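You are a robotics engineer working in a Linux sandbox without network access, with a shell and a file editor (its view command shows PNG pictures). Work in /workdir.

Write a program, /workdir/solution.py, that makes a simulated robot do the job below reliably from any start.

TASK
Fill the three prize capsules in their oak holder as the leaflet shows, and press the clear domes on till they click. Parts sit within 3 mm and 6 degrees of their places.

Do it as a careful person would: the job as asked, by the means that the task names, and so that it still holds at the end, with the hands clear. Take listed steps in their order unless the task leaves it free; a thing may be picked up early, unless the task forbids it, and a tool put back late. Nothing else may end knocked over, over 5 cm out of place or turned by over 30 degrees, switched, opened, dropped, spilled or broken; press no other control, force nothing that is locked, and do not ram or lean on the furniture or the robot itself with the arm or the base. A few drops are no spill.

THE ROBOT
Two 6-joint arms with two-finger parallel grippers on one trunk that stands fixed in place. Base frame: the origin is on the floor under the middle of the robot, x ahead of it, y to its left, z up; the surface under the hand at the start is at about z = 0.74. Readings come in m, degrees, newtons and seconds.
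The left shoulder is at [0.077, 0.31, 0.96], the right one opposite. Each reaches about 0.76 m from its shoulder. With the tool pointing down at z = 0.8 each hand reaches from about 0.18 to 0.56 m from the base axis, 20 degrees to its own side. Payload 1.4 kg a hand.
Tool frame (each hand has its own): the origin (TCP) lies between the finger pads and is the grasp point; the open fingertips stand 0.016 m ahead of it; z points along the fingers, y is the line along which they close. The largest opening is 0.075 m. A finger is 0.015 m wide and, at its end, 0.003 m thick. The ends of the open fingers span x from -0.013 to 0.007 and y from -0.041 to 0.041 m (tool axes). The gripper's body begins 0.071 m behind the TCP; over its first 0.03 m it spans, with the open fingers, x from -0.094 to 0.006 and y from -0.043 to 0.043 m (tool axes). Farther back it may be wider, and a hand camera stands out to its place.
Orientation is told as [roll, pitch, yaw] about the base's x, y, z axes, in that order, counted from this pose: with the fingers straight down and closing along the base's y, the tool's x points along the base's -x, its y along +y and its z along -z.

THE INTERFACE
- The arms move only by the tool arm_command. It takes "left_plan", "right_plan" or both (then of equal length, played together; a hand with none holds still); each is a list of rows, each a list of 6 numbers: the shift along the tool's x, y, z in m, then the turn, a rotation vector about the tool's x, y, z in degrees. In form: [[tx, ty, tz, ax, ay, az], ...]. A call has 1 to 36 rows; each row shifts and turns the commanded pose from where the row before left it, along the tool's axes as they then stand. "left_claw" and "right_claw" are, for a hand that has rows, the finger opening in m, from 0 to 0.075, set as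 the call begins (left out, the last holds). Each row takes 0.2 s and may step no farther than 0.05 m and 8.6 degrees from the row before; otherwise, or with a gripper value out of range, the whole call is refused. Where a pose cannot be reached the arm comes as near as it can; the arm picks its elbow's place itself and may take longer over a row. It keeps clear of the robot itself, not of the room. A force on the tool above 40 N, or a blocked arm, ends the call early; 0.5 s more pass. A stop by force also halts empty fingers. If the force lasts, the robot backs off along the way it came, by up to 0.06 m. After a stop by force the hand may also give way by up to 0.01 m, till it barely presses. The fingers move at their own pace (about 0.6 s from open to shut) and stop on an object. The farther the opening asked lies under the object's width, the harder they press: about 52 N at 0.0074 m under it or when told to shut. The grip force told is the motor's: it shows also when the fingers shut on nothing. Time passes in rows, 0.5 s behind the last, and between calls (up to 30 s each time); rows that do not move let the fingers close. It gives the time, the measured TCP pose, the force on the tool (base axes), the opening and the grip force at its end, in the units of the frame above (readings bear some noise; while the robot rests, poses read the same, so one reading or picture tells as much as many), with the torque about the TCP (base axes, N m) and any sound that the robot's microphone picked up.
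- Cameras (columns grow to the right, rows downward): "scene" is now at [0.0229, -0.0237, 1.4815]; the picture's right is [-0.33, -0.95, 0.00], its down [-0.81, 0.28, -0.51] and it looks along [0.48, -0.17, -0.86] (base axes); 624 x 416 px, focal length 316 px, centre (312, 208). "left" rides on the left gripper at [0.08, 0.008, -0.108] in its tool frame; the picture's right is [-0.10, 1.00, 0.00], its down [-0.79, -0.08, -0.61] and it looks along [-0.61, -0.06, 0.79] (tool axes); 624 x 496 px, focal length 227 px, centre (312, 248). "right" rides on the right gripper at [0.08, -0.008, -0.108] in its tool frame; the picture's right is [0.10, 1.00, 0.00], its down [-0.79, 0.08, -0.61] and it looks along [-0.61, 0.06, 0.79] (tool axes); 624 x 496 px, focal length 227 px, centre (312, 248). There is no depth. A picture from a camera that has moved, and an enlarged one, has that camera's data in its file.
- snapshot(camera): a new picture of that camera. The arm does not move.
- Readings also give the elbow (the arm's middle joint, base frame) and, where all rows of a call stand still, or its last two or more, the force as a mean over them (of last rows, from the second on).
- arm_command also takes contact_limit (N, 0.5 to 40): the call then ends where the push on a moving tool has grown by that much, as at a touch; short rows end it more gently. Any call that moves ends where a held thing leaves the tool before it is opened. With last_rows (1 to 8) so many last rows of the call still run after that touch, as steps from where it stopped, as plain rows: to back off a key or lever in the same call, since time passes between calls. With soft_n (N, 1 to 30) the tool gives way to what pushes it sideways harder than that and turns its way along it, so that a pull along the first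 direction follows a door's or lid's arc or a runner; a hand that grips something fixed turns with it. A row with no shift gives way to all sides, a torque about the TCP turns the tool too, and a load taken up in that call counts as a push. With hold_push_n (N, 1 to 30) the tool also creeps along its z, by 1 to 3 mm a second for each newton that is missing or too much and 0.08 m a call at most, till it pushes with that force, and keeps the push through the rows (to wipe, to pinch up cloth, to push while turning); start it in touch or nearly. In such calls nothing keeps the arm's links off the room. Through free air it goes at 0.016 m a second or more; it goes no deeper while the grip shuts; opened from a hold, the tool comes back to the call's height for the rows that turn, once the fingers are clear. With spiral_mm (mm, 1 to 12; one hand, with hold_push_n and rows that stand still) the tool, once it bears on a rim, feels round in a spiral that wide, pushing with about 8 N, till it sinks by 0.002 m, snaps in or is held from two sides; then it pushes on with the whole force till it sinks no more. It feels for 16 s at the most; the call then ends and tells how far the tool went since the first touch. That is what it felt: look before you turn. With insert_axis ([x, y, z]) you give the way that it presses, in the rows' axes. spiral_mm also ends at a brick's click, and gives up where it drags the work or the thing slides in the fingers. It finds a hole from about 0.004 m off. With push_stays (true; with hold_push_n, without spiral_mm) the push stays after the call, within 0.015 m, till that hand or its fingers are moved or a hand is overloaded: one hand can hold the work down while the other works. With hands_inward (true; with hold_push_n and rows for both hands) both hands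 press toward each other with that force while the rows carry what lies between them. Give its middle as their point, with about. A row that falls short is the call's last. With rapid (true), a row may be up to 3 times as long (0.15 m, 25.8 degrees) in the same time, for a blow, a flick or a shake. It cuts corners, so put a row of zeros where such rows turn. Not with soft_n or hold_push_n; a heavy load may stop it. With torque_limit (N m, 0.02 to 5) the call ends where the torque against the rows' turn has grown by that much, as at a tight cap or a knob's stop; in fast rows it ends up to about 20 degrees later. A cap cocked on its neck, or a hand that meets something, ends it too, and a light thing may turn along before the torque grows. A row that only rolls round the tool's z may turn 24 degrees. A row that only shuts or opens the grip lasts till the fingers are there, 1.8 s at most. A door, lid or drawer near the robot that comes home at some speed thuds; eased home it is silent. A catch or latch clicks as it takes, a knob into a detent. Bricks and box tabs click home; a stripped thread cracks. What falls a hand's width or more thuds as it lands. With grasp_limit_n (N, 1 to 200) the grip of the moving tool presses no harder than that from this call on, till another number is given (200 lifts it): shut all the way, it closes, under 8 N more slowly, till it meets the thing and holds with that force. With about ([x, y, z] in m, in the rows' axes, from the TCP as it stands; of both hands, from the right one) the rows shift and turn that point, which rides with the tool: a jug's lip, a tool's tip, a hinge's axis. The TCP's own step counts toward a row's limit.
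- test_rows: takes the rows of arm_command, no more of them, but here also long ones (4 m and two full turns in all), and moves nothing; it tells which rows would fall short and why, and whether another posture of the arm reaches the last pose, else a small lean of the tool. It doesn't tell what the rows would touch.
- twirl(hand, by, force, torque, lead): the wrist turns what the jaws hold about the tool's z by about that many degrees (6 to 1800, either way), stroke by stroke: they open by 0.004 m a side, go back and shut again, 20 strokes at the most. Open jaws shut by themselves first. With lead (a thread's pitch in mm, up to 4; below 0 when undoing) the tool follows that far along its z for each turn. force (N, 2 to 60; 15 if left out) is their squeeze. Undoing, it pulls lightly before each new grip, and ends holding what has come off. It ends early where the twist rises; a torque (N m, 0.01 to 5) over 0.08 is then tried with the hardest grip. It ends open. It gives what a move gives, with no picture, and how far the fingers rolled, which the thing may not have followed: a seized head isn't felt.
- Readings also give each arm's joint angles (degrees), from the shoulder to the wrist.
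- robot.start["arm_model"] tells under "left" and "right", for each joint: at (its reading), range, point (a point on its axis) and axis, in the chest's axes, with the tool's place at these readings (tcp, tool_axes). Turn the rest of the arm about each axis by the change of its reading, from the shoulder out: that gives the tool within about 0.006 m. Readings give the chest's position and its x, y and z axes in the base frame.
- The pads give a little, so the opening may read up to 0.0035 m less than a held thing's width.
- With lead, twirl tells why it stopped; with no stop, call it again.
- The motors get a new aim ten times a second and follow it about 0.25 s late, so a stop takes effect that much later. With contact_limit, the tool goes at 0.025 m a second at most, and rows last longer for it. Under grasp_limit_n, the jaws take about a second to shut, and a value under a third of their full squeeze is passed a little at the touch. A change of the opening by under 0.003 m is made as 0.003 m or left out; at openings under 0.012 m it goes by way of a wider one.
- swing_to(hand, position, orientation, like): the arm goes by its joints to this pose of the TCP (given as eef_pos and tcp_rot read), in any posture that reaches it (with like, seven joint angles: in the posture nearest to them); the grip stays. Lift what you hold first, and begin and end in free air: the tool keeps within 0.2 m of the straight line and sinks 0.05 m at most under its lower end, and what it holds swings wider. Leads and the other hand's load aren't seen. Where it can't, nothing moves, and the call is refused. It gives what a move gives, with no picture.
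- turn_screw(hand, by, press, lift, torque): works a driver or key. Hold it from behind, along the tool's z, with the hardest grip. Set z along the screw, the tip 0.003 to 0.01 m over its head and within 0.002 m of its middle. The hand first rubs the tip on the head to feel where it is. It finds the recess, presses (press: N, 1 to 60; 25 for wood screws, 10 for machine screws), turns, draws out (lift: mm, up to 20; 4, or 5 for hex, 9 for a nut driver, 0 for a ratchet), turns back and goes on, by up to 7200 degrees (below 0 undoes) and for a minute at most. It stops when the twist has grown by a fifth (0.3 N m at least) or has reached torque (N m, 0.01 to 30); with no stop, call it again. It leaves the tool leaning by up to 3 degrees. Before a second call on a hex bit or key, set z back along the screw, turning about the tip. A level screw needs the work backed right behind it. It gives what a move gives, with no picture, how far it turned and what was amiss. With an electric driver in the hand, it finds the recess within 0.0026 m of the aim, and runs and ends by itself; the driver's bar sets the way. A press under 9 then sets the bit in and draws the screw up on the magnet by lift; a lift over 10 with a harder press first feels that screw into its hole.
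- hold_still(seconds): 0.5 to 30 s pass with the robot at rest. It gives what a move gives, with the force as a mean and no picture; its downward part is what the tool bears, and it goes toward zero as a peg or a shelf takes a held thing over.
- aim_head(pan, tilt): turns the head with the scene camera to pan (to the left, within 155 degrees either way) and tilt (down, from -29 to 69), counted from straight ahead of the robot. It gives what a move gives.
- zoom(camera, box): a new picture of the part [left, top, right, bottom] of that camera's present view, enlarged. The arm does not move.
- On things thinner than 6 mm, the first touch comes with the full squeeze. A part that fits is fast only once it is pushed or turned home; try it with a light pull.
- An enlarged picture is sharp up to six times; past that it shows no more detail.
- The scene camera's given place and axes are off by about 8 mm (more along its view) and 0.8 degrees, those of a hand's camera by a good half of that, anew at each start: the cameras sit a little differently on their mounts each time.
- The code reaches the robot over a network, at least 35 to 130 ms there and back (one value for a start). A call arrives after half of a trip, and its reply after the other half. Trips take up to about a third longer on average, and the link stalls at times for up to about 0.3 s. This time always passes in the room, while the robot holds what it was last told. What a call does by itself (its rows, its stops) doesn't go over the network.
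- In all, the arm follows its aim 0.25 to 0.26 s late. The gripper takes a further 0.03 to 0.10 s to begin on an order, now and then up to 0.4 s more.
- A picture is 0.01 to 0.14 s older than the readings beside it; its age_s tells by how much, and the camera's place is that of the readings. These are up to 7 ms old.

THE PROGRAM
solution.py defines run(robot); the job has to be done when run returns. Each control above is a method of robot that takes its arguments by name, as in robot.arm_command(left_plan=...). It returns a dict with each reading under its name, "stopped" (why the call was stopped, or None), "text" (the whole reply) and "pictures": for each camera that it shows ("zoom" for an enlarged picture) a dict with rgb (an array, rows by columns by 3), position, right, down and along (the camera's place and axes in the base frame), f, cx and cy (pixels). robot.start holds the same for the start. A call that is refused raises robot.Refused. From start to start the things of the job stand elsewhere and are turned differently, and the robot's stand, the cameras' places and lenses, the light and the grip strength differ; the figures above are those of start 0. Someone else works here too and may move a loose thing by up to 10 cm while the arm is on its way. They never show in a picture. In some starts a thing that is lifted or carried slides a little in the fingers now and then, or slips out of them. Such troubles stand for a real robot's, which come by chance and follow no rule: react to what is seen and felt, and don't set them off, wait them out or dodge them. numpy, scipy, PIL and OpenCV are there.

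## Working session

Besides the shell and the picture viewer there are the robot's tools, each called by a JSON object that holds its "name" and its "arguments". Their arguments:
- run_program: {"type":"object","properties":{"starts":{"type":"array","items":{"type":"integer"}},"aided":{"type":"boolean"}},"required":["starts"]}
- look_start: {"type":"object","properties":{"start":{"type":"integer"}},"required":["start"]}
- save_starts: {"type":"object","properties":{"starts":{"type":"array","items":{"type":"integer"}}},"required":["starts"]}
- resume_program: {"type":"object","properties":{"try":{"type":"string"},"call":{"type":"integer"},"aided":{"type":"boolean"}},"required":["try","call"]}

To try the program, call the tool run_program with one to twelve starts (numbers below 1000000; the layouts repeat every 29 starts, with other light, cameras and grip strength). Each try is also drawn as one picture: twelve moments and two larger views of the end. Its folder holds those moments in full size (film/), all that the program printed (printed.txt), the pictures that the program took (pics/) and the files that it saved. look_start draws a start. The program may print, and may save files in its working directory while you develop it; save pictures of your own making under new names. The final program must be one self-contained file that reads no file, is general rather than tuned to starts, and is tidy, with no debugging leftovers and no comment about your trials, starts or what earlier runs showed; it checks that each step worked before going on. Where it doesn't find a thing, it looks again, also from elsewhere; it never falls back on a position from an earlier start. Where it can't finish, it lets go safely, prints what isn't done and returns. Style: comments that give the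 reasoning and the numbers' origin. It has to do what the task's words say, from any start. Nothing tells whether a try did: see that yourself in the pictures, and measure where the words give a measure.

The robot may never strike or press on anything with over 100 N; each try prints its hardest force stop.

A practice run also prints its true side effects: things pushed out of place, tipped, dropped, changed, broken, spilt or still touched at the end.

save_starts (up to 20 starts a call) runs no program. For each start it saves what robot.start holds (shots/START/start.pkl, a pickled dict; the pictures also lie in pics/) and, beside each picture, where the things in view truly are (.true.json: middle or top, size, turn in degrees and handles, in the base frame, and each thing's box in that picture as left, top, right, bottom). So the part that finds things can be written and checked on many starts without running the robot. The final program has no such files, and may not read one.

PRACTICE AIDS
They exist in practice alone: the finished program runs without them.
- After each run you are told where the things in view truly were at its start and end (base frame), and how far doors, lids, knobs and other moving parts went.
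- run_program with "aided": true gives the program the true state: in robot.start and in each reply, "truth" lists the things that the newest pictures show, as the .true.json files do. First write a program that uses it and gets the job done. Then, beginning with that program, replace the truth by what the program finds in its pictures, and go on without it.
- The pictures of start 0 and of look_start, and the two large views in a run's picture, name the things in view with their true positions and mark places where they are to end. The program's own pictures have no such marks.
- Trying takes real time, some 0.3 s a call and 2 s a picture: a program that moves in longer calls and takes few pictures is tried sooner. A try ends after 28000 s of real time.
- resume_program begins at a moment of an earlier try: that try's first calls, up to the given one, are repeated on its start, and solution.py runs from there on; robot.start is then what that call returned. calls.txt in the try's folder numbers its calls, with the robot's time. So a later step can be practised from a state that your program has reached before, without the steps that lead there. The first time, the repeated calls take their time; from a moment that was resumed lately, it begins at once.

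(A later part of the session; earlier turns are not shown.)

```bash
cd /workdir && cat dev/log.py dev/ex9.py dev/show.py dev/util.py dev/p.sh; dev/p.sh 024_start2 105 130
```

```text
# ======================= DEV LOGGING (not in the final program)
import pickle, time, inspect
U = np.array([MM] * 3 + [DEG] * 3)
np.set_printoptions(linewidth=200, suppress=True, precision=1)
LOG = []; STATE = {}
import builtins
_LOGF = open('log.txt', 'w', buffering=1)
def print(*a, **k):
    builtins.print(*a, file=_LOGF, **k)
    if str(a[0]).startswith(('Done', 'Not done', 'END')): builtins.print(*a, **k)
_view_init = View.__init__
def _vi(self, picture, camera, gains=(1, 1, 1)):
    _view_init(self, picture, camera, gains); self.picture, self.gains = picture, gains
View.__init__ = _vi
def _name(shape):
    for k, v in CUPS.items():
        if shape is v: return "CUPS['%s']" % k
        if shape is v.seated: return "CUPS['%s'].seated" % k
    for k, v in CHARMS.items():
        if shape is v: return "CHARMS['%s']" % k
    return {id(DOME): 'DOME', id(DOME.lifted): 'DOME.lifted', id(HOLDER): 'HOLDER'}.get(id(shape), shape.name)
_hunt = hunt
def hunt(view, shape, guesses, sigma, reach, step, keep=4):
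    f = _hunt(view, shape, guesses, sigma, reach, step, keep)
    who = '/'.join(fr.function for fr in inspect.stack(0)[1:4][::-1]); mid = guesses[len(guesses) // 2]
    print('   [%d] %s %s sup %.2f vis %.2f off' % (len(LOG), who, shape.name, f.support, f.visible), gap(mid, f.where) / U, 'at', f.where[:3, 3] / MM, 'yaw %.1f' % (yaw_of(f.where) / DEG))
    pic = dict(view.picture); pic['rgb'] = cv2.imencode('.png', np.uint8(pic['rgb']))[1]
    LOG.append(dict(who=who, shape=_name(shape), pic=pic, camera=view.camera, gains=view.gains, blockers=view.blockers, guesses=guesses, sigma=sigma, reach=reach, step=step, keep=keep, fit=tuple(f), truth=STATE.get('truth'), call=STATE['calls']))
    return f
_loop_signs = loop_signs
def loop_signs(*a):
    s = _loop_signs(*a); print('   loop', np.round(s * 100)); return s
class Spy:
    def __init__(self, robot): self.r = robot; self.Refused = robot.Refused; self.start = robot.start; STATE['calls'] = 0
    def __getattr__(self, name):
        def call(**k):
            r = getattr(self.r, name)(**k); STATE['calls'] += 1; STATE['t'] = r.get('t', STATE.get('t'))
            if r.get('truth'): STATE['truth'] = r['truth']
            extra = [l for l in r.get('text', '').split('\n') if l.startswith(('heard', 'stopped'))]
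            if r.get('stopped') or extra: print('   !! call', STATE['calls'], name, r.get('stopped'), extra)
            return r
        return call
def _trace(owner, name, show=lambda *a, **k: '', after=lambda r, *a, **k: ''):
    f = getattr(owner, name) if owner else globals()[name]
    def g(*a, **k):
        text = show(*a, **k)
        if text: print('%s %s  (call %d, t %.0f, cpu %.0f)' % (name, text, STATE['calls'], STATE.get('t') or 0, time.process_time()))
        n = STATE['calls']; r = f(*a, **k); STATE['n'] = STATE['calls'] - n
        text = after(r, *a, **k)
        if text: print('  ', name, '->', text)
        return r
    setattr(owner, name, g) if owner else globals().__setitem__(name, g)
def _plan(p): return '%s cost %.1f lean %.0f goal %s yaw %.0f' % (p.arm.side, p.cost, np.degrees(np.arccos(-p.hold[2, 2])), p.goal[:2, 3] / MM, yaw_of(p.goal) / DEG)
def _truth(shape, where):
    T = [t for t in STATE.get('truth') or [] if shape.name.split()[-1] in t['name']]
    if not T: return ''
    t = min(T, key=lambda t: np.linalg.norm(np.array(t['centre'][:2]) - where[:2, 3])); return 'TRUTH %s yaw %.0f tilt %s' % (t['centre'], t['yaw'] + 90, t['tilt'])
_trace(Job, 'achieve', lambda j, s, a: '== ' + s.__name__ + ' ' + ' '.join(getattr(x, 'name', '') for x in a))
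_trace(Job, 'carry', lambda j, t, p, put: '%s at %s %s %s' % (t.shape.name, t.where[:3, 3] / MM, put.__name__, _plan(p)))
_trace(Job, 'turn_cup', lambda j, s, a: '%.1f' % (a / DEG))
_trace(Job, 'survey', after=lambda r, j, *a: ' '.join('%s(%d,%d)' % (t.shape.name.split()[0], *(t.where[:2, 3] / MM)) for t in j.room.things[len(j.fitted):]))
_charm_in = charm_in
def charm_in(view, c, cup, yaws):
    r = _charm_in(view, c, cup, yaws); s = cup.where; pic = dict(view.picture); pic['rgb'] = cv2.imencode('.png', np.uint8(pic['rgb']))[1]
    print('   [%d] charm_in %s: rel cup %s yaw %.1f ' % (len(LOG), 'head' if view.camera[2, 3] > 1.2 else 'hand', gap(s, r)[:2] / MM, wrap(yaw_of(r) - yaw_of(s)) / DEG) + _truth(c, s) + ' cup ' + _truth(CUPS['pink'], s)[6:29])
    LOG.append(dict(who='x/charm_in', shape=_name(c), pic=pic, camera=view.camera, gains=view.gains, blockers=[], cup=s, fit=(r, 0, 0, 0), truth=STATE.get('truth'), call=STATE['calls']))
    return r
_trace(Job, 'slide', lambda j, c, cup, way: '%s' % (way[:2] / MM))
_trace(Job, 'filled', after=lambda r, j, c, s: str(r))
_trace(Job, 'covered', after=lambda r, j, s: '%s ' % r + _truth(DOME, s))
_trace(Job, 'line_up', after=lambda r, j, sh, p, *a: 'goal moved %s' % (gap(p.goal, r[1])[:3] / MM))
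_trace(Job, 'in_place', after=lambda r, j, c, s: '%s ' % r + _truth(c, s) + ' cup ' + _truth(CUPS['pink'], s))
_trace(Job, 'close_up', after=lambda r, j, t: r.shape in CHARMS.values() and 'yaw %.1f ' % (yaw_of(r.where) / DEG) + _truth(*r))
_trace(Arm, 'settle', after=lambda r, a, t, *x: '%s n %d miss %s F %s' % (r, STATE['n'], gap(a.tool, t) / U, a.reply[a.side + '_force']))
_trace(Arm, 'close', after=lambda r, a, f: 'width %.1f' % (a.width / MM))
_trace(Arm, 'press', after=lambda r, a, *x: 'n %d clicks %d' % (STATE['n'], a.clicks))
_survey = Job.survey
def survey(j, *a):
    _survey(j, *a)
    if len(STATE.setdefault('rooms', [])) < 1 or STATE.get('keep'): STATE['rooms'].append(0); pickle.dump((j.room.holder, j.room.distances, [(_name(s), w) for s, w in j.room.things]), open('room.pkl', 'wb'))
Job.survey = survey
_run = run
def run(robot):
    try: _run(Spy(robot))
    finally:
        print('END calls', STATE['calls'], 't', STATE.get('t'), 'cpu %.0f' % time.process_time()); pickle.dump(LOG, open('log.pkl', 'wb'))

def _rub(self, way):
    p0 = self.tool[:3, 3]; mode = STATE['mode']
    show = lambda tag: print('      RUB', tag, (self.tool[:3, 3] - p0) / MM, self.reply[self.side + '_mean force'])
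    self.nod(-mode * MM); show('down'); end = self.tool[:3, 3] + way
    for _ in range(12):
        miss = (end - self.tool[:3, 3]) * [1, 1, 0]
        if np.linalg.norm(miss) < 0.4 * MM: break
        self.line(shifted(self.tool, 0.85 * miss), pace=2 * MM); show('move')
    self.nod((9 + mode) * MM); show('up')
    self.line(shifted(self.tool, UP * HOVER))
Arm.rub = _rub
def look_into(job, charm, seat):
    view = job.top_view(seat); cup = Thing(job.cup_at(seat), job.see_cup(view, seat)); return seat, charm_in(view, charm, cup, range(360 // charm.folds))
def _run(robot):
    job = Job(robot); rng = np.random.default_rng(1)
    job.face_holder()
    for arm in job.arms: job.calibrate(arm)
    for (colour, name), seat in list(zip(LEAFLET, seats(job.head.holder))):
        charm = CHARMS[name]
        job.achieve(job.fit_cup, (CUPS[colour], seat))
        job.deliver(job.find(charm), shifted(seat, UP * CUP_HEIGHT), job.put_charm)
        job.filled(charm, seat)
        cup, where = look_into(job, charm, seat)
        for k in range(6):
            try:
                a = rng.uniform(0, 6.28); STATE['mode'] = (7, 9, 5)[k // 2]
                way = cup[:3, 3] + (k % 2 == 0) * 3 * MM * np.r_[np.cos(a), np.sin(a), 0] - where[:3, 3]
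                job.slide(Thing(charm, where), cup, way); old = where; heading = heading_of([a for a in job.arms if not a.parked][0].tool)
                cup, where = look_into(job, charm, seat)
                print('SLIDE', name, 'mode', STATE['mode'], 'heading %.0f' % (heading / DEG), 'wanted', way[:2] / MM, 'got', gap(old, where)[:2] / MM, 'turn %.1f' % (gap(old, where)[5] / DEG))
            except Trouble as e: print('SLIDE trouble', e)
    job.park()
# usage: show.py run idx... [-c cols] [-k scale] [-r (raw too)]
exec(open('/workdir/dev/util.py').read())
a=sys.argv[1:]; opt=lambda f,d:(type(d)(a.pop(a.index(f)+1)),a.remove(f))[0] if f in a else d
cols=opt('-c',3);k=opt('-k',0.8);raw=opt('-r',0); crop=opt('-p',0)
ims=[];lab=[];cache={}
for x in a:
    if '_' in x: run=x; L=load_log(run); continue
    e=L[int(x)]; v,sh,f=entry(e); cr=(f.where[:3,3]+UP*sh.height/2,crop) if crop else None
    if raw: ims.append(overlay(v,[],k,cr)); lab.append('')
    ims.append(overlay(v,[(sh,f.where)],k,cr)); lab.append(f"{run[:3]} {x} {e['who'].split('/')[-2:]} {f.support:.2f}")
sheet(ims,cols,labels=lab)
import sys,glob,pickle,json,time
from PIL import Image
for _f in sorted(glob.glob('/workdir/src/[a-z]_*.py')): exec(compile(open(_f).read(),_f,'exec'))
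np.set_printoptions(linewidth=200,suppress=True,precision=2)
def overlay(view,items,k=1,crop=None):
    im=cv2.resize(np.clip(255*(view.rgb/255)**.75,0,255).astype(np.uint8),None,fx=k,fy=k,interpolation=cv2.INTER_CUBIC)
    for it in items:
        shape,where=it[:2]; pts=visible_edges(view.behind(it[2]) if len(it)>2 and len(it[2]) else view,shape,where,count=70)[0]
        P=apply(where,pts)
        if hasattr(shape,'loop'): P=np.vstack([P,apply(where,shape.loop+ring(2*MM,0,0,8))])
        for u in view.project(P): cv2.circle(im,(int((u[0]*k-.5)*16),int((u[1]*k-.5)*16)),14,(0,255,255) if len(it)<4 else it[3],-1,cv2.LINE_AA,4)
    if crop is not None:
        c=view.project(crop[0])*k; im=cv2.getRectSubPix(im,(crop[1],crop[1]),(float(c[0]),float(c[1])))
    return im
def sheet(ims,cols,name='/workdir/tmp/m.png',labels=None):
    h=max(i.shape[0] for i in ims);w=max(i.shape[1] for i in ims); W=np.zeros((h*((len(ims)+cols-1)//cols),w*cols,3),np.uint8)
    for i,m in enumerate(ims):
        m=m.copy()
        if labels: cv2.putText(m,str(labels[i]),(3,13),0,.45,(255,255,0),1,cv2.LINE_AA)
        W[h*(i//cols):h*(i//cols)+m.shape[0],w*(i%cols):w*(i%cols)+m.shape[1]]=m
    Image.fromarray(W).save(name)
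def grey_gains(rgb):
    m=np.median(rgb.reshape(-1,3),0); return m.mean()/m
from scipy.spatial import cKDTree
U=np.array([MM]*3+[DEG]*3)
def refine(build,x,sx,obs,rounds=5,reach=2.5,verbose=True):
    """obs: list of [view,pose,blockers,prior pose,sigma]; joint shape fit, poses marginalised"""
    x=np.array(x,float);x0=x.copy();sx=np.array(sx,float)
    for it in range(rounds):
        sh=build(x); Hs=np.diag(sx**-2.);g=(x0-x)/sx**2; sup=[];rms=[]
        alts=[build(x+.05*np.eye(len(x))[i]*np.minimum(sx,1)) for i in range(len(x))]
        for o in obs:
            v,w,bl,pr,sg=o; v=v.behind(bl); f=fit(v,sh,pr,sg,.0008,start=w); o[1]=w=f.where; sup.append(f.support)
            pts,n,_,_=visible_edges(v,sh,w); W=apply(w,pts); u=v.project(W); rc=max(reach,.0005*v.scale(w[:3,3]))
            off,sl=slopes(v.tone,u,n,rc); m,stv=peaks(off,np.linalg.norm(sl,axis=2),rc)
            wt=(stv>.12)/(1+(m/(.3*rc))**2)**2/(.5*rc)**2; rms.append(np.sqrt((wt*m*m).sum()/wt.sum()))
            Jp=np.array([((v.project(apply(nudged(w,1e-5*e),pts))-u)*n).sum(1)/1e-5 for e in np.eye(6)]).T
            def dist(s2):
                p2,n2,_=edges_of(v,s2,w,900); u2=v.project(apply(w,p2)); d,i=cKDTree(np.c_[u2,3*n2]).query(np.c_[u,3*n]); return np.clip(((u2[i]-u)*n2[i]).sum(1),-1.5,1.5)*(d<2)
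            d0=dist(sh); Jx=np.array([(dist(a)-d0)/(.05*min(sx[i],1)) for i,a in enumerate(alts)]).T
            A=Jp.T@(Jp*wt[:,None])+np.diag(sg**-2.); B=Jp.T@(Jx*wt[:,None]); b=Jp.T@(wt*m)+gap(w,pr)/sg**2
            Hs+=Jx.T@(Jx*wt[:,None])-B.T@np.linalg.solve(A,B); g+=Jx.T@(wt*m)-B.T@np.linalg.solve(A,b)
        x=x+np.linalg.solve(Hs,g)
        if verbose: print(it,x,'sup',np.mean(sup).round(3),'rms',np.mean(rms).round(3))
    print('sd',np.sqrt(np.diag(np.linalg.inv(Hs))), 'sups',np.round(sup,2))
    return x

def plot(series,title='',w=300,h=220):
    im=np.full((h,w,3),255,np.uint8); X=np.concatenate([s[0] for s in series]);Y=np.concatenate([s[1] for s in series])
    x0,x1,y0,y1=X.min(),X.max()+1e-9,Y.min(),Y.max()+1e-9
    cols=[(0,0,200),(200,0,0),(0,140,0),(0,0,0),(200,120,0)]
    for s,c in zip(series,cols):
        P=np.c_[10+(np.array(s[0])-x0)/(x1-x0)*(w-20),h-20-(np.array(s[1])-y0)/(y1-y0)*(h-45)]
        if len(s)<3: cv2.polylines(im,[np.int32(P*16)],False,c,1,cv2.LINE_AA,4)
        for p in P: cv2.circle(im,(int(p[0]),int(p[1])),2,c,-1)
    cv2.putText(im,f'{title}',(3,12),0,.4,(0,0,0),1,cv2.LINE_AA); cv2.putText(im,f'x {x0:.2f}..{x1:.2f} y {y0:.2f}..{y1:.2f}',(3,h-4),0,.4,(0,0,0),1,cv2.LINE_AA)
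    return im

def load_log(run):
    return pickle.load(open(f'/workdir/runs/{run}/log.pkl','rb'))
def entry(e):
    pic=dict(e['pic']); pic['rgb']=cv2.imdecode(pic['rgb'],1)
    v=View(pic,e['camera'],e['gains']).behind(e['blockers'])
    return v,(eval(e['shape']) if e['shape']!='fingertips' else None),Fit(*e['fit'])
#!/bin/bash
# compact log: p.sh run [from-pattern] 
sed -n "/${2:-fit_cup}/,/${3:-ZZZZ}/p" /workdir/runs/$1/log.txt | grep -v "settle -> True\|survey ->\|close -> \|g/in_place/sight" | sed -E 's/\] [a-z_<>]+\/([a-z_<>]+\/[a-z_]+)/] \1/; s/ +/ /g; s/\(call ([0-9]+), t [0-9]+, cpu [0-9]+\)/#\1/' | cut -c1-150
slide [-1.7 -0.2] #105
 [29] see_cup/sight pink cup sup 0.89 vis 0.96 off [-1. -0.8 0.5 0.4 0.3 0. ] at [454.2 134.8 751.5] yaw 0.1
 RUB down [-1. -0.2 -2.5] [-1.39, 0.52, 2.99]
 RUB move [-1.1 -0.2 -2.4] [-0.58, 0.49, 2.52]
 RUB move [-1.1 -0.3 -2.4] [0.02, 0.36, 3.47]
 RUB move [-1.3 -0.6 -2.4] [0.4, 0.38, 4.1]
 RUB move [-1.4 -0.6 -2.4] [0.32, 0.36, 3.58]
 RUB move [-1.5 -0.6 -2.4] [0.61, 0.16, 3.23]
 RUB move [-1.6 -0.7 -2.2] [1.1, 0.16, 3.03]
 RUB move [-1.8 -0.8 -2.2] [1.21, 0.06, 2.32]
 RUB move [-1.8 -0.6 -2.2] [1.25, -0.33, 2.36]
 RUB move [-2.1 -0.6 -2.1] [1.33, -0.12, 2.06]
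 RUB move [-2.1 -0.5 -2.3] [1.18, 0.14, 1.84]
 RUB move [-3.1 -0.5 -2.3] [1.34, -0.18, 1.89]
 RUB move [-3.2 -0.4 -2.4] [0.14, 0.25, 2.12]
 RUB up [-6.9 -0.3 3. ] [0.84, 0.13, -0.84]
 [30] top_view/see_holder holder sup 0.96 vis 0.70 off [ 0.5 1.3 -0.1 -0.1 0.1 0.2] at [455.9 61.9 739.9] yaw 0.3
 [31] see_cup/sight pink cup sup 0.96 vis 0.96 off [-0.8 -0.3 0.5 0.3 0.2 0. ] at [454.4 135.3 751.5] yaw 0.1
 loop [27. -5. 0. 0. -4.]
 [32] charm_in hand: rel cup [-3.9 -0.3] yaw 0.0 TRUTH [0.457, 0.145, 0.76] yaw 0 tilt 0 cup [0.459, 0.145, 0.765] y
SLIDE star mode 7 heading -20 wanted [-1.7 -0.2] got [-3.3 -0.7] turn 0.0
slide [4.7 0.6] #131
 [33] see_cup/sight pink cup sup 0.90 vis 0.95 off [-0.7 -0.2 0.4 0.4 0.4 -0. ] at [454.5 135.4 751.4] yaw 0.1
 RUB down [ 0. -0.2 -2. ] [-0.59, 0.5, 2.65]
 RUB move [ 3.4 -0.4 -1.9] [-1.25, 0.8, 2.43]
 RUB move [ 4.8 0. -2. ] [-1.73, 0.11, 2.4]
 RUB move [ 5. 0.4 -2. ] [-0.99, 0.4, 2.24]
 RUB up [ 5.6 -0.4 1.7] [0.24, -0.16, -0.5]
 [34] top_view/see_holder holder sup 0.96 vis 0.70 off [ 0.5 1.6 -0.1 0.1 0.1 0.1] at [455.8 62.2 739.9] yaw 0.2
 [35] see_cup/sight pink cup sup 0.94 vis 0.97 off [-0.8 -0.3 0.3 0.2 0.2 0. ] at [454.4 135.3 751.3] yaw 0.1
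 loop [60. -7. -6. 0. -2.]
 [36] charm_in hand: rel cup [ 0.8 -2. ] yaw 0.0 TRUTH [0.461, 0.143, 0.76] yaw 0 tilt 0 cup [0.459, 0.145, 0.765] y
SLIDE star mode 7 heading -20 wanted [4.7 0.6] got [ 4.7 -1.7] turn 0.0
slide [1.9 4.6] #148
 [37] see_cup/sight pink cup sup 0.88 vis 1.00 off [-1.1 -1. 0.7 0.3 0.3 -0. ] at [454.1 134.6 751.7] yaw 0.1
< truncated lines 235-324 >
...up sup 0.89 vis 1.00 off [ 0.6 -0.5 -0.1 0.4 0.5 0. ] at [456. 60.1 750.9] yaw 0.1
 loop [12. 4. 11.]
 [68] charm_in hand: rel cup [0.2 0.9] yaw 0.0 TRUTH [0.461, 0.071, 0.76] yaw -1 tilt 0 cup [0.461, 0.069, 0.765] y
slide [ 0.6 -3. ] #303
 [69] see_cup/sight green cup sup 0.88 vis 0.94 off [ 1.2 -0.1 -0. 0.3 -0. 0. ] at [456.5 60.5 751. ] yaw 0.1
 RUB down [ 0.1 0.2 -2. ] [-0.22, 0.19, 2.1]
 RUB move [-0.4 -1.1 -2. ] [-1.14, 0.93, 1.95]
 RUB move [ 0.5 -2.6 -1.9] [-1.46, 1.05, 2.84]
 RUB up [ 2. -2.8 1.7] [0.68, -0.03, -0.46]
 [70] top_view/see_holder holder sup 1.00 vis 0.36 off [-0.7 -1.4 -0.2 -0.1 0. -0.2] at [454.6 59.2 739.8] yaw -0.1
 [71] see_cup/sight green cup sup 0.92 vis 1.00 off [ 0.8 -0.4 0.1 0.3 0.3 0. ] at [456.1 60.2 751.1] yaw 0.1
 loop [13. 1. 6.]
 [72] charm_in hand: rel cup [ 1.8 -0.3] yaw 0.0 TRUTH [0.463, 0.07, 0.76] yaw 0 tilt 0 cup [0.461, 0.069, 0.765] y
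SLIDE heart mode 7 heading -30 wanted [ 0.6 -3. ] got [ 1.8 -1.1] turn 0.0
slide [-2.6 0.7] #319
 [73] see_cup/sight green cup sup 0.84 vis 0.96 off [ 1.5 -0.3 0.1 0.3 -0. -0. ] at [456.8 60.3 751.1] yaw 0.1
 RUB down [-0. 0.1 -0.7] [-1.08, 0.83, 2.86]
 RUB move [-0.2 -0.2 -0.7] [-0.45, 0.15, 4.24]
 RUB move [-0.4 -0.2 -0.7] [0.21, -0.2, 3.9]
 RUB move [-0.7 -0.5 -0.7] [0.68, -0.53, 3.39]
 RUB move [-0.9 -0.4 -0.7] [0.11, -0.41, 2.48]
 RUB move [-0.9 0. -0.6] [1.18, -0.89, 2.59]
 RUB move [-1.8 0.2 -0.5] [1.61, -1.01, 1.67]
 RUB move [-1.9 0.3 -0.5] [1.15, -0.7, 2.27]
 RUB move [-3. 1.1 -0.7] [1.63, -0.61, 1.78]
 RUB move [-3. 1.1 -0.7] [1.27, -0.63, 2.09]
 RUB move [-3.1 0.9 -0.8] [0.0, 0.21, 2.44]
 RUB move [-3.2 0.9 -0.7] [0.54, -0.5, 1.54]
 RUB move [-3. 1.3 -0.7] [0.1, -0.51, 1.6]
 RUB up [-7. 3.7 2.9] [0.87, -1.04, -0.06]
 [74] top_view/see_holder holder sup 0.98 vis 0.36 off [-0.5 -1.3 0.1 -0.1 -0. -0.1] at [454.8 59.3 740.1] yaw -0.1
 [75] see_cup/sight green cup sup 0.90 vis 1.00 off [ 0.4 -0.2 -0.1 0.4 0.4 -0. ] at [455.7 60.4 750.9] yaw 0.1
 loop [10. 1. 21.]
 [76] charm_in hand: rel cup [-3.7 2.7] yaw 0.0 TRUTH [0.457, 0.073, 0.76] yaw 0 tilt 0 cup [0.461, 0.07, 0.765] ya
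SLIDE heart mode 7 heading -30 wanted [-2.6 0.7] got [-5.9 3.2] turn -0.0
slide [ 0.5 -3.4] #345
 [77] see_cup/sight green cup sup 0.87 vis 0.93 off [ 1.2 0.2 -0.1 0.4 -0.1 0. ] at [456.6 60.8 750.9] yaw 0.1
 RUB down [ 0.6 -0.7 -1.9] [-1.59, 1.0, 2.95]
 RUB move [ 1.8 -2.5 -1.8] [-1.54, 1.04, 3.07]
 RUB move [ 1.7 -2.6 -1.7] [-0.01, 0.83, 3.59]
 RUB move [ 1.7 -2.8 -1.8] [-0.77, 1.51, 3.55]
 RUB move [ 1.7 -3. -1.6] [-0.27, 1.28, 2.79]
 RUB move [ 1.6 -3.5 -1.7] [-0.45, 1.29, 2.6]
 RUB move [ 0.7 -5.4 -1.4] [0.38, 0.59, 1.72]
 RUB move [ 0.8 -5.3 -1.4] [0.01, 0.45, 2.06]
 RUB move [ 1.1 -4.6 -1.6] [0.43, 0.46, 3.07]
 RUB move [ 1.1 -4.5 -1.6] [-0.67, 0.21, 3.68]
 RUB move [ 1.1 -4.5 -1.6] [0.14, 0.49, 3.46]
 RUB move [ 1.6 -4.3 -1.7] [-0.06, 0.07, 3.67]
 RUB move [ 1.4 -4.7 -1.7] [-0.01, 0.29, 4.35]
 RUB up [-0.5 -4.4 1.3] [0.36, -0.02, -0.27]
 [78] top_view/see_holder holder sup 0.95 vis 0.37 off [-0.4 -0.9 0.1 -0.2 0. -0.2] at [454.9 59.7 740.1] yaw -0.1
 [79] see_cup/sight green cup sup 0.52 vis 1.00 off [ 1.4 -1.7 -0.9 -0.6 -0.1 -0. ] at [456.7 58.9 750.1] yaw 0.1
 loop [17. 3. -3.]
 [80] charm_in hand: rel cup [-3.9 -1. ] yaw 1.0 TRUTH [0.458, 0.068, 0.76] yaw 0 tilt 0 cup [0.461, 0.07, 0.765] ya
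SLIDE heart mode 9 heading -30 wanted [ 0.5 -3.4] got [ 0.8 -5.2] turn 1.0
slide [2.5 2.7] #374
 [81] see_cup/sight green cup sup 0.88 vis 0.95 off [ 1.4 0.8 0.2 0.3 -0.1 -0. ] at [456.8 61.4 751.2] yaw 0.1
 RUB down [ 0.4 0. -0.4] [-1.48, 0.92, 3.26]
 RUB move [ 1.4 0.3 -0.4] [-2.07, 0.43, 3.72]
 RUB move [ 2.8 0.6 -0.5] [-1.4, -0.2, 2.9]
 RUB move [ 3.8 2. -0.3] [-0.41, -0.49, 1.6]
 RUB move [ 3.9 2.1 -0.3] [-0.56, -0.72, 3.46]
 RUB move [ 3.9 2.1 -0.3] [-0.42, -0.47, 4.35]
 RUB move [ 3.8 2.2 -0.4] [-0.29, -1.05, 4.45]
 RUB move [ 3.7 2.2 -0.4] [0.29, -0.9, 4.18]
 RUB move [ 3.7 2.2 -0.4] [0.33, -0.97, 3.88]
 RUB move [ 3.6 2.3 -0.3] [0.2, -1.35, 3.21]
 RUB move [ 3.5 2.3 -0.3] [0.26, -0.8, 3.3]
 RUB move [ 3.5 2.3 -0.3] [0.39, -1.4, 2.85]
 RUB move [ 3.4 2.4 -0.3] [0.62, -1.33, 3.02]
 RUB up [-1.8 8.5 2.6] [0.86, -0.38, -0.5]
 [82] top_view/see_holder holder sup 0.99 vis 0.36 off [-0.2 -1. -0.3 -0. 0. -0.1] at [455.1 59.6 739.7] yaw -0.1
 [83] see_cup/sight green cup sup 0.87 vis 1.00 off [ 0.1 0.4 -0. 0.2 0.4 -0. ] at [455.4 61. 751. ] yaw 0.1
 loop [ 7. 2. 17.]
 [84] charm_in hand: rel cup [-1.6 2.2] yaw 1.0 TRUTH [0.459, 0.073, 0.76] yaw 0 tilt 0 cup [0.46, 0.07, 0.765] yaw
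SLIDE heart mode 9 heading -30 wanted [2.5 2.7] got [1. 5.4] turn -0.0
slide [ 1.6 -5.7] #400
 [85] see_cup/sight green cup sup 0.85 vis 0.94 off [ 1.3 1.4 -0. 0.3 -0.1 0. ] at [456.6 62. 751. ] yaw 0.1
 RUB down [-0. 0.8 -1.7] [-0.39, 0.12, 1.63]
 RUB move [ 2.4 -2.9 -1.7] [-1.9, 0.95, 1.93]
 RUB move [ 2.3 -4.4 -1.6] [-0.92, 1.22, 1.49]
 RUB move [ 2.3 -4.6 -1.6] [0.01, 0.56, 1.58]
 RUB move [ 2.2 -4.9 -1.5] [0.23, 0.24, 0.98]
 RUB move [ 2.1 -4.9 -1.6] [0.61, 0.48, 1.86]
 RUB move [ 2.4 -5.1 -1.5] [0.49, 0.35, 3.09]
 RUB move [ 2.4 -5.1 -1.5] [0.68, 0.35, 2.53]
 RUB move [ 2.2 -5. -1.5] [0.73, 0.25, 2.45]
 RUB move [ 2.1 -5.1 -1.5] [1.06, 0.31, 2.4]
 RUB move [ 2.1 -5.1 -1.5] [0.98, 0.15, 2.21]
 RUB move [ 2. -5. -1.4] [1.23, -0.21, 1.76]
 RUB move [ 2. -5. -1.4] [0.96, 0.37, 2.35]
 RUB up [-1.2 -5.2 3. ] [1.0, -0.34, -0.32]
 [86] top_view/see_holder holder sup 0.99 vis 0.36 off [-0.1 -0.7 -0.1 -0.1 -0.1 -0.1] at [455.3 59.9 739.9] yaw -0.0
 [87] see_cup/sight green cup sup 0.91 vis 1.00 off [ 0.2 -0.7 0. 0.4 0.5 0. ] at [455.5 59.9 751. ] yaw 0.1
 loop [14. 2. 9.]
 [88] charm_in hand: rel cup [-0.6 -0. ] yaw 0.0 TRUTH [0.46, 0.07, 0.76] yaw 0 tilt 0 cup [0.46, 0.069, 0.765] ya
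SLIDE heart mode 5 heading -30 wanted [ 1.6 -5.7] got [ 1.1 -3.4] turn -1.0
slide [0.4 0.7] #425
 [89] see_cup/sight green cup sup 0.87 vis 0.94 off [ 1.3 0.1 0.1 0.4 -0.1 -0. ] at [456.6 60.7 751.1] yaw 0.1
 RUB down [-0.2 0.2 -1.6] [-0.41, 0.06, 1.62]
 RUB move [-0.2 0.2 -1.6] [-0.83, 0.31, 1.52]
 RUB move [-0. 0.5 -1.6] [-0.98, 0.14, 1.7]
 RUB move [ 0.1 0.6 -1.6] [-1.11, -0.35, 1.82]
 RUB up [0.2 0.9 0.5] [-0.15, -0.17, -0.1]
 [90] top_view/see_holder holder sup 0.99 vis 0.36 off [-0.2 -0.7 -0.2 -0. -0. -0.1] at [455.1 59.9 739.8] yaw -0.1
 [91] see_cup/sight green cup sup 0.93 vis 1.00 off [ 0.2 -0.7 0. 0.4 0.4 0. ] at [455.5 59.9 751. ] yaw 0.1
 loop [13. 2. 14.]
 [92] charm_in hand: rel cup [-0.3 0.1] yaw 0.0 TRUTH [0.46, 0.07, 0.76] yaw 0 tilt 0 cup [0.46, 0.069, 0.765] ya
SLIDE heart mode 5 heading -30 wanted [0.4 0.7] got [0.4 0.2] turn -0.0
achieve == fit_cup blue cup #442
 in_place -> False TRUTH [0.46, 0.069, 0.765] yaw -87 tilt 0 cup TRUTH [0.46, 0.069, 0.765] yaw -87 tilt 0
carry blue cup at [636.1 133.9 740. ] put_cup left cost 2.0 lean 32 goal [455.4 -14.4] yaw -32 #447
 [94] reach_for/sight blue cup sup 0.92 vis 1.00 off [-0.3 0.3 -0.5 0.5 0.7 -0. ] at [635.8 134.1 739.5] yaw 0.0
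 [95] held/in_hand blue cup sup 0.92 vis 0.90 off [ 0.2 -0.1 4. 0.1 0.4 -0. ] at [ 0.2 -0.1 4. ] yaw 6.1
 [96] put_cup/see_holder holder sup 0.85 vis 0.24 off [-1.6 0.8 1.5 0.3 1. -0. ] at [453.7 61.4 741.5] yaw 0.1
 [97] put_cup/in_hand blue cup sup 0.93 vis 0.90 off [ 0.4 -0. -0.2 -0. -0.1 0. ] at [ 0.4 -0. -0.2] yaw 6.1
 [98] put_cup/sight holder sup 0.88 vis 0.15 off [-1.2 0.7 1.6 0.3 1.2 -0.1] at [454.1 61.3 741.6] yaw 0.0
 in_place -> True TRUTH [0.46, -0.006, 0.765] yaw -21 tilt 0 cup TRUTH [0.46, -0.006, 0.765] yaw -21 tilt 0
 [100] g/close_up flower sup 0.95 vis 1.00 off [ -0.8 0.4 -0. -0. -0.1 -33.3] at [ 379.6 -121.1 740. ] yaw 38.7
 loop [-5. -1. 1. -7. 32.]
 close_up -> yaw -33.3 TRUTH [0.385, -0.111, 0.746] yaw -33 tilt 0
carry flower at [ 379.6 -121.1 740. ] put_charm left cost 0.3 lean 20 goal [455.4 -14.4] yaw -2 #481
 [101] reach_for/sight flower sup 0.95 vis 1.00 off [ 0.5 -2.3 -2.3 0.1 0. -0.2] at [ 380.1 -123.4 737.7] yaw -33.6
 [102] held/in_hand flower sup 0.95 vis 0.71 off [ 0.5 -0.4 -0. 0. -0.6 0.2] at [ 0.5 -0.4 -0. ] yaw 36.2
 [103] put_charm/see_holder holder sup 0.90 vis 0.35 off [ 1.6 1.5 0.1 -0.1 0.3 -0.1] at [456.9 62.1 740.1] yaw 0.0
 [104] line_up/in_hand flower sup 0.97 vis 0.72 off [-1.1 0.1 0.8 0.1 -0. -0.2] at [-1.1 0.1 0.8] yaw 35.9
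 [105] see_cup/sight blue cup sup 0.97 vis 0.70 off [ 1.3 0.5 -0.3 0.6 0.1 0. ] at [456.7 -13.9 750.7] yaw 0.1
 line_up -> goal moved [ 1.3 0.5 -0.3]
 filled -> True
 [106] top_view/see_holder holder sup 1.00 vis 0.21 off [-0.7 -0.9 -1. 0. -0.1 -0. ] at [454.6 59.7 739. ] yaw 0.1
 [107] see_cup/sight blue cup sup 1.00 vis 1.00 off [-0.4 0.7 0.6 0.5 -0.6 0. ] at [455. -13.7 751.6] yaw 0.1
 loop [-4. 3. -1. -6. 12.]
 [108] charm_in hand: rel cup [-0.8 0.1] yaw -3.0 TRUTH [0.458, -0.003, 0.76] yaw -2 tilt 0 cup [0.459, -0.005, 0.765] 
slide [-0.2 1.8] #519
 [109] see_cup/sight blue cup sup 0.88 vis 0.94 off [ 0.9 1.5 0.2 0.5 -0.2 0. ] at [456.4 -12.9 751.2] yaw 0.1
 RUB down [-0.4 0.5 -3.2] [-1.86, 0.84, 1.62]
 RUB move [-0.3 0.6 -3. ] [0.05, -0.03, 1.09]
 RUB move [-0.1 0.9 -3. ] [0.4, -0.7, 2.41]
 RUB move [-0.1 0.9 -3. ] [0.26, -1.45, 2.51]
 RUB move [-0.1 1. -3. ] [0.54, -0.71, 1.99]
 RUB move [-0.1 1.2 -3.1] [0.31, -1.17, 2.59]
 RUB move [ 0.1 1.8 -3.2] [0.96, -1.12, 1.17]
 RUB move [ 0.1 1.9 -3.3] [0.5, -1.15, 2.59]
 RUB move [-0. 1.9 -3.2] [0.79, -0.91, 1.79]
 RUB move [-0.1 3. -3.1] [0.63, -1.18, 1.9]
 RUB move [-0.1 3. -3.1] [0.25, -0.86, 2.04]
 RUB move [-0.3 2.8 -3.2] [-0.22, -0.36, 2.04]
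 RUB move [-0.5 2.5 -3.1] [0.61, -1.26, 1.65]
 RUB up [-5.3 6.7 0.1] [-0.06, 0.25, -0.28]
 [110] top_view/see_holder holder sup 1.00 vis 0.24 off [-0.4 -0.5 -0.3 0.1 -0.2 0. ] at [454.9 60.1 739.7] yaw 0.1
 [111] see_cup/sight blue cup sup 0.96 vis 1.00 off [-0.3 0.7 0.6 0.3 -0.9 -0. ] at [455.1 -13.7 751.6] yaw 0.1
 loop [-0. 25. -4. -7. 16.]
 [112] charm_in hand: rel cup [-1.4 3.1] yaw 141.0 TRUTH [0.458, 0.0, 0.76] yaw -2 tilt 0 cup [0.459, -0.005, 0.765] 
SLIDE flower mode 7 heading -40 wanted [-0.2 1.8] got [-0.5 3. ] turn 144.0
slide [ 1.7 -3.8] #544
 [113] see_cup/sight blue cup sup 0.88 vis 0.94 off [ 1. 1.2 0. 0.5 -0.2 -0. ] at [456.4 -13.2 751. ] yaw 0.1
 RUB down [-0.4 0.7 -3. ] [-1.06, 0.81, 1.87]
 RUB move [ 1.9 -2.4 -2.9] [-1.73, 1.33, 1.77]
 RUB move [ 1.9 -2.4 -2.9] [-1.12, 0.57, 1.68]
 RUB move [ 1.7 -2.9 -3.1] [-0.96, 0.53, 1.59]
 RUB move [ 1.8 -3. -3.2] [-0.5, 0.69, 1.57]
 RUB move [ 1.8 -3. -3.1] [-0.37, 0.29, 1.68]
 RUB move [ 1.6 -3.2 -3.1] [0.38, 0.14, 2.04]
 RUB up [ 1.7 -3.4 -0.2] [0.62, -0.52, -0.41]
 [114] top_view/see_holder holder sup 1.00 vis 0.22 off [-0.3 -0.3 -0.1 0.2 -0.2 -0. ] at [455. 60.3 739.9] yaw 0.1
 [115] see_cup/sight blue cup sup 1.00 vis 1.00 off [-0.4 0.7 0.5 0.4 -0.6 0. ] at [455. -13.7 751.5] yaw 0.1
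 loop [ 0. 8. -5. -6. 35.]
 [116] charm_in hand: rel cup [1.8 0.6] yaw -3.0 TRUTH [0.461, -0.003, 0.76] yaw -2 tilt 0 cup [0.459, -0.005, 0.765] 
SLIDE flower mode 7 heading -40 wanted [ 1.7 -3.8] got [ 3.1 -2.5] turn -144.0
slide [-2.3 1.5] #564
 [117] see_cup/sight blue cup sup 0.87 vis 0.97 off [ 1.1 1.3 0. 0.5 -0.2 0. ] at [456.5 -13.1 751. ] yaw 0.1
 RUB down [ 0. -0.3 -2. ] [-0.64, 0.37, 2.21]
 RUB move [ 0.5 0.1 -2.2] [0.51, -0.41, 3.61]
 RUB move [-0.1 -0.4 -2.3] [0.46, -0.37, 3.02]
 RUB move [-0.2 0. -2.2] [-0.05, -0.31, 2.25]
 RUB move [-0.8 -0.3 -2.2] [1.75, -0.89, 1.96]
 RUB move [-0.9 0. -2.3] [1.07, -0.81, 2.32]
 RUB move [-2.1 1. -2.3] [0.93, -1.06, 2.03]
 RUB up [-8.5 6.2 1.9] [0.05, -0.21, -0.19]
 [118] top_view/see_holder holder sup 1.00 vis 0.23 off [-0. -0.3 -0.3 0.1 -0.2 -0. ] at [455.3 60.3 739.7] yaw 0.0
 [119] see_cup/sight blue cup sup 0.99 vis 1.00 off [-0.3 0.8 0.6 0.3 -0.7 -0. ] at [455.2 -13.6 751.6] yaw 0.1
 loop [ 2. 20. -3. -7. 18.]
 [120] charm_in hand: rel cup [-2. 3.1] yaw 141.0 TRUTH [0.457, 0.0, 0.76] yaw -2 tilt 0 cup [0.459, -0.004, 0.765] 
SLIDE flower mode 9 heading -40 wanted [-2.3 1.5] got [-3.6 2.6] turn 144.0
slide [ 2.3 -3.9] #586
 [121] see_cup/sight blue cup sup 0.87 vis 0.94 off [ 1. 1.6 -0. 0.5 -0.2 -0. ] at [456.5 -12.8 751. ] yaw 0.1
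 RUB down [ 0.1 0.1 -1.8] [-1.28, 1.11, 2.64]
 RUB move [ 3.6 -3.4 -1.8] [-1.02, 0.97, 2.47]
 RUB move [ 3.3 -3.8 -1.7] [0.26, 0.67, 2.19]
 RUB move [ 3.3 -3.8 -1.8] [-0.07, 1.02, 2.67]
 RUB move [ 3.2 -3.8 -1.7] [0.13, 0.58, 3.2]
 RUB move [ 3. -4.1 -2. ] [0.02, 0.37, 3.51]
 RUB move [ 3. -4. -2.] [0.7, -0.06, 3.49]
 RUB move [ 2.9 -4. -2. ] [0.62, 0.13, 3.32]
 RUB move [ 2.8 -4.1 -2. ] [0.8, -0.31, 3.0]
 RUB move [ 2.8 -4.1 -2. ] [0.91, 0.02, 2.99]
 RUB move [ 2.8 -4.1 -2. ] [1.19, 0.07, 3.16]
 RUB move [ 2.7 -4.1 -2. ] [0.89, 0.07, 3.25]
 RUB move [ 2.7 -4.1 -2. ] [1.1, 0.01, 3.03]
 RUB up [-1.7 -1.9 1.6] [0.03, 0.0, -0.32]
 [122] top_view/see_holder holder sup 1.00 vis 0.21 off [-0.2 -0. -0.3 0.1 -0.1 -0. ] at [455.1 60.6 739.7] yaw 0.1
 [123] see_cup/sight blue cup sup 1.00 vis 1.00 off [-0.3 0.8 0.6 0.4 -0.7 0. ] at [455.1 -13.6 751.6] yaw 0.1
 loop [ 2. 6. -2. -6. 19.]
 [124] charm_in hand: rel cup [-0.8 0.7] yaw -1.0 TRUTH [0.458, -0.002, 0.76] yaw -2 tilt 0 cup [0.459, -0.004, 0.765] 
SLIDE flower mode 9 heading -40 wanted [ 2.3 -3.9] got [ 1.2 -2.4] turn -142.0
slide [3.1 0.7] #611
 [125] see_cup/sight blue cup sup 0.88 vis 0.95 off [ 0.9 1.4 0.1 0.5 -0.1 -0. ] at [456.3 -13. 751.1] yaw 0.1
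 RUB down [-0.3 0. -1.4] [-0.55, 0.31, 1.65]
 RUB move [ 1. -0.3 -1.7] [-1.63, 0.83, 1.54]
 RUB move [ 2.3 0.3 -1.7] [-0.43, -0.29, 0.91]
 RUB move [ 2.7 0. -1.8] [-1.49, 0.52, 1.47]
 RUB move [ 2.8 0.1 -1.7] [-0.87, 0.13, 1.12]
 RUB move [ 3. 0.4 -1.5] [-0.04, -0.31, 1.13]
 RUB up [ 3.5 1. -0.1] [0.25, -0.34, -0.64]
 [126] top_view/see_holder holder sup 1.00 vis 0.24 off [-0.3 -0.2 0. 0.1 -0.1 -0. ] at [455. 60.4 740. ] yaw 0.1
 [127] see_cup/sight blue cup sup 1.00 vis 1.00 off [-0.3 0.9 0.4 0.4 -0.8 -0. ] at [455.2 -13.6 751.4] yaw 0.1
 loop [ 0. 7. -4. -5. 32.]
 [128] charm_in hand: rel cup [2.4 0.6] yaw -3.0 TRUTH [0.462, -0.003, 0.76] yaw -2 tilt 0 cup [0.459, -0.004, 0.765] 
SLIDE flower mode 5 heading -40 wanted [3.1 0.7] got [ 3.2 -0.1] turn -2.0
slide [-2.1 -1.4] #631
 [129] see_cup/sight blue cup sup 0.86 vis 0.95 off [ 1.1 1.3 -0.2 0.5 -0.2 -0. ] at [456.5 -13.1 750.8] yaw 0.1
 RUB down [ 0.2 0.3 -1.3] [-1.26, 0.55, 1.17]
 RUB move [-0.5 -0.4 -1.5] [-0.14, 0.13, 1.69]
 RUB move [-1. -1.2 -1.4] [0.67, -0.31, 2.36]
 RUB move [-1.3 -1.5 -1.4] [0.36, 0.63, 2.63]
 RUB move [-1.4 -1.5 -1.4] [0.5, -0.27, 2.81]
 RUB move [-1.4 -1.5 -1.4] [0.56, -0.13, 2.73]
 RUB move [-1.4 -1.5 -1.4] [0.58, -0.06, 2.69]
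 RUB move [-1.5 -1.3 -1.5] [0.69, -0.1, 2.33]
 RUB move [-1.5 -1.3 -1.5] [1.08, 0.03, 2.3]
 RUB move [-1.5 -1.3 -1.4] [0.72, -0.24, 2.4]
 RUB move [-1.5 -1.3 -1.4] [1.07, -0.12, 2.26]
 RUB move [-1.5 -1.3 -1.4] [1.12, -0.13, 2.13]
 RUB move [-1.5 -1.3 -1.4] [1.12, -0.26, 1.9]
 RUB up [-5.7 0.8 0.9] [1.15, -0.52, -0.59]
 [130] top_view/see_holder holder sup 1.00 vis 0.23 off [-0.1 -0.3 -0.2 0.1 -0.1 -0.1] at [455.2 60.3 739.8] yaw -0.0
```

```bash
cd /workdir && python3 dev/show.py 024_start2 112 116 120 124 76 84 -k 1.0 -c 3 -p 420
```

```text
(no output)
```

View /workdir/tmp/m.png

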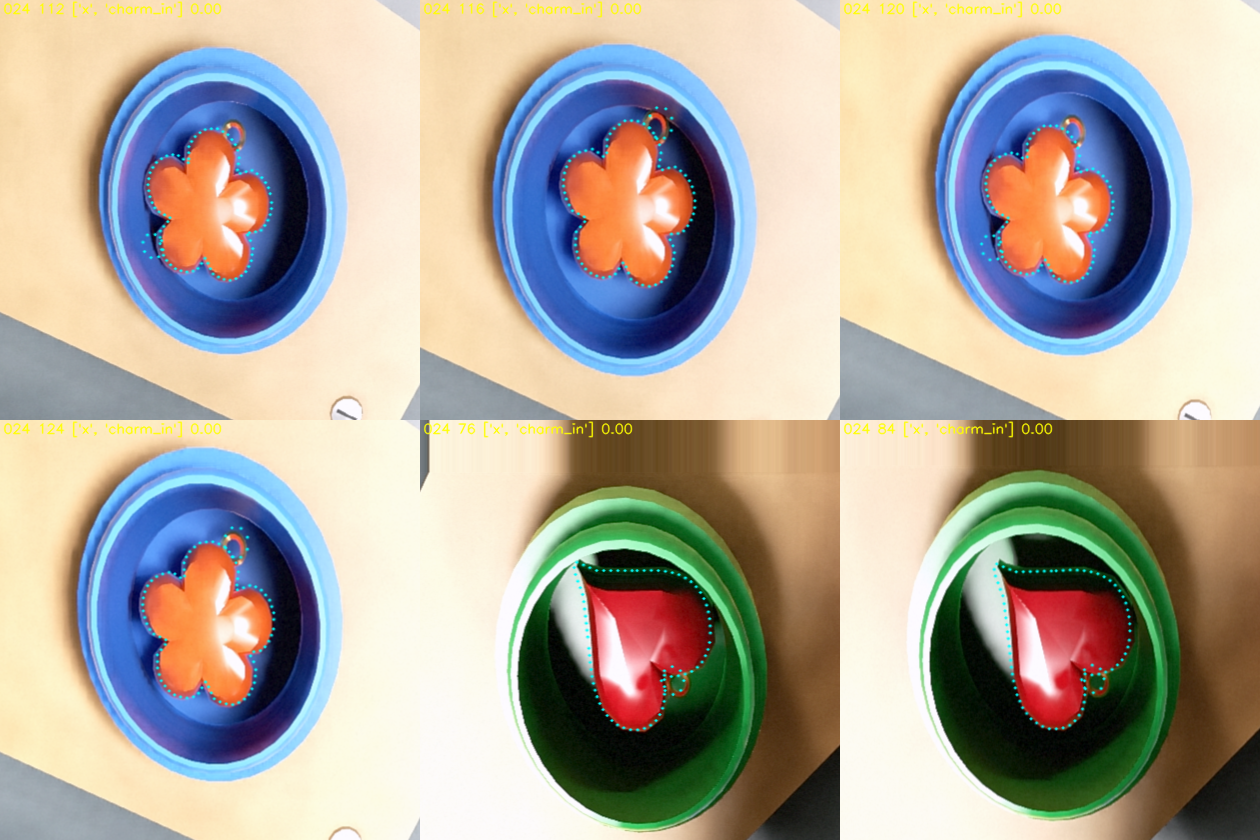

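```bash
cd /workdir && cat t41.py; echo ------; cat t43.py; ls -la tmp/*.pkl; ls runs; ls shots | head -50
```

```text
exec(open('dev/util.py').read())
D=[]
for run in ['020_start1','020_start4','020_start5','020_start10','022_start1']:
    L=load_log(run); H=pickle.load(open(f'runs/{run}/room.pkl','rb'))[0]
    for i,e in enumerate(L):
        if not e['who'].endswith(('charm_in_cup','charm_in')): continue
        v,sh,f=entry(e); k=[c for _,c in LEAFLET].index(sh.name); seat=seats(H)[k]; cup=CUPS[LEAFLET[k][0]].seated
        near=lambda n:[t for t in e['truth'] if n in t['name'] and np.linalg.norm(np.array(t['centre'][:2])-seat[:2,3])<.03]
        if not near(sh.name): continue
        t=near(sh.name)[0]; tc=near('cup')[0]
        c=sight(v.behind([]),cup,seat,3*MM,height=.1 if run<'021' else .7,tilt=.1)
        bb=apply(upright([0,0,0],(t['yaw']+90)*DEG),(sh.points.min(0)+sh.points.max(0))/2)[:2]
        true=np.array(t['centre'][:2])-bb-tc['centre'][:2]
        D.append(dict(e=dict(e,blockers=rim_pieces(c.where)),id=f'{run[:3]}_{run[9:]}#{i}',cup=c.where,true=upright(c.where[:3,3]+np.r_[true,CUP_FLOOR],yaw_of(H)+(t['yaw']+90)*DEG),tilt=t['tilt'],head=run<'021'))
pickle.dump(D,open('tmp/incup.pkl','wb'))
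ims=[];lab=[]
for d in D:
    if d['id'] in('020_5#49','020_10#69','020_5#59','020_10#65','020_5#71','020_10#53'):
        v,sh,f=entry(d['e']); g=hunt(v,sh,d['e']['guesses'],d['e']['sigma'],d['e']['reach'],d['e']['step'],6); c=(d['cup'][:3,3]+UP*.015,300)
        lk=copy.copy(v); lk.rgb=np.dstack([v.likeness(sh)*255]*3)
        ims+=[overlay(v,[(sh,g.where)],3,c),overlay(lk,[(sh,g.where)],3,c)]; lab+=[d['id'],'']
sheet(ims,4,labels=lab)
------
exec(open('dev/util.py').read())
D=pickle.load(open('tmp/incup.pkl','rb')); _l=loop_signs
def loop_signs(*a):
    global S; S=_l(*a); return S
for d in D:
    v,sh,f=entry(d['e']); t=time.time()
    w=charm_in(v.behind([]),sh,Thing(CUPS[[a for a,b in LEAFLET if b==sh.name][0]],d['cup'])); g=gap(d['true'],w)
    print(d['id'],sh.name,g[[0,1,5]]/U[[0,1,5]],np.round(S*100),'%.1f'%(time.time()-t))
-rw-r--r-- 1 agent agent     6071 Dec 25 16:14 tmp/D_left.pkl
-rw-r--r-- 1 agent agent     6071 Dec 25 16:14 tmp/D_right.pkl
-rw-r--r-- 1 agent agent 12077693 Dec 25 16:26 tmp/charmfits.pkl
-rw-r--r-- 1 agent agent      436 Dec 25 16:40 tmp/charmx.pkl
-rw-r--r-- 1 agent agent 41407727 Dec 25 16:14 tmp/fits.pkl
-rw-r--r-- 1 agent agent 19018773 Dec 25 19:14 tmp/incup.pkl
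-rw-r--r-- 1 agent agent  6504962 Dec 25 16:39 tmp/roundfits.pkl
-rw-r--r-- 1 agent agent     4658 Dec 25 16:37 tmp/scenecal.pkl
-rw-r--r-- 1 agent agent    34296 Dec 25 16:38 tmp/scenetrue.pkl
002_start1
004_start0
005_start0
006_start0
007_start28
008_start29
008_start30
008_start31
008_start32
008_start33
008_start34
008_start35
008_start36
008_start37
008_start38
008_start39
008_start40
009_start0
009_start1
009_start2
010_start0
010_start1
011_start0
012_start0
013_start0
014_start0
014_start1
015_start0
016_start0
017_start0
018_start0
019_start0
020_start1
020_start10
020_start4
020_start5
021_start1
022_start1
023_start2
024_start2
0
1
10
11
12
13
14
15
16
17
18
19
2
20
21
22
23
24
25
26
27
28
3
4
5
6
7
8
9
```

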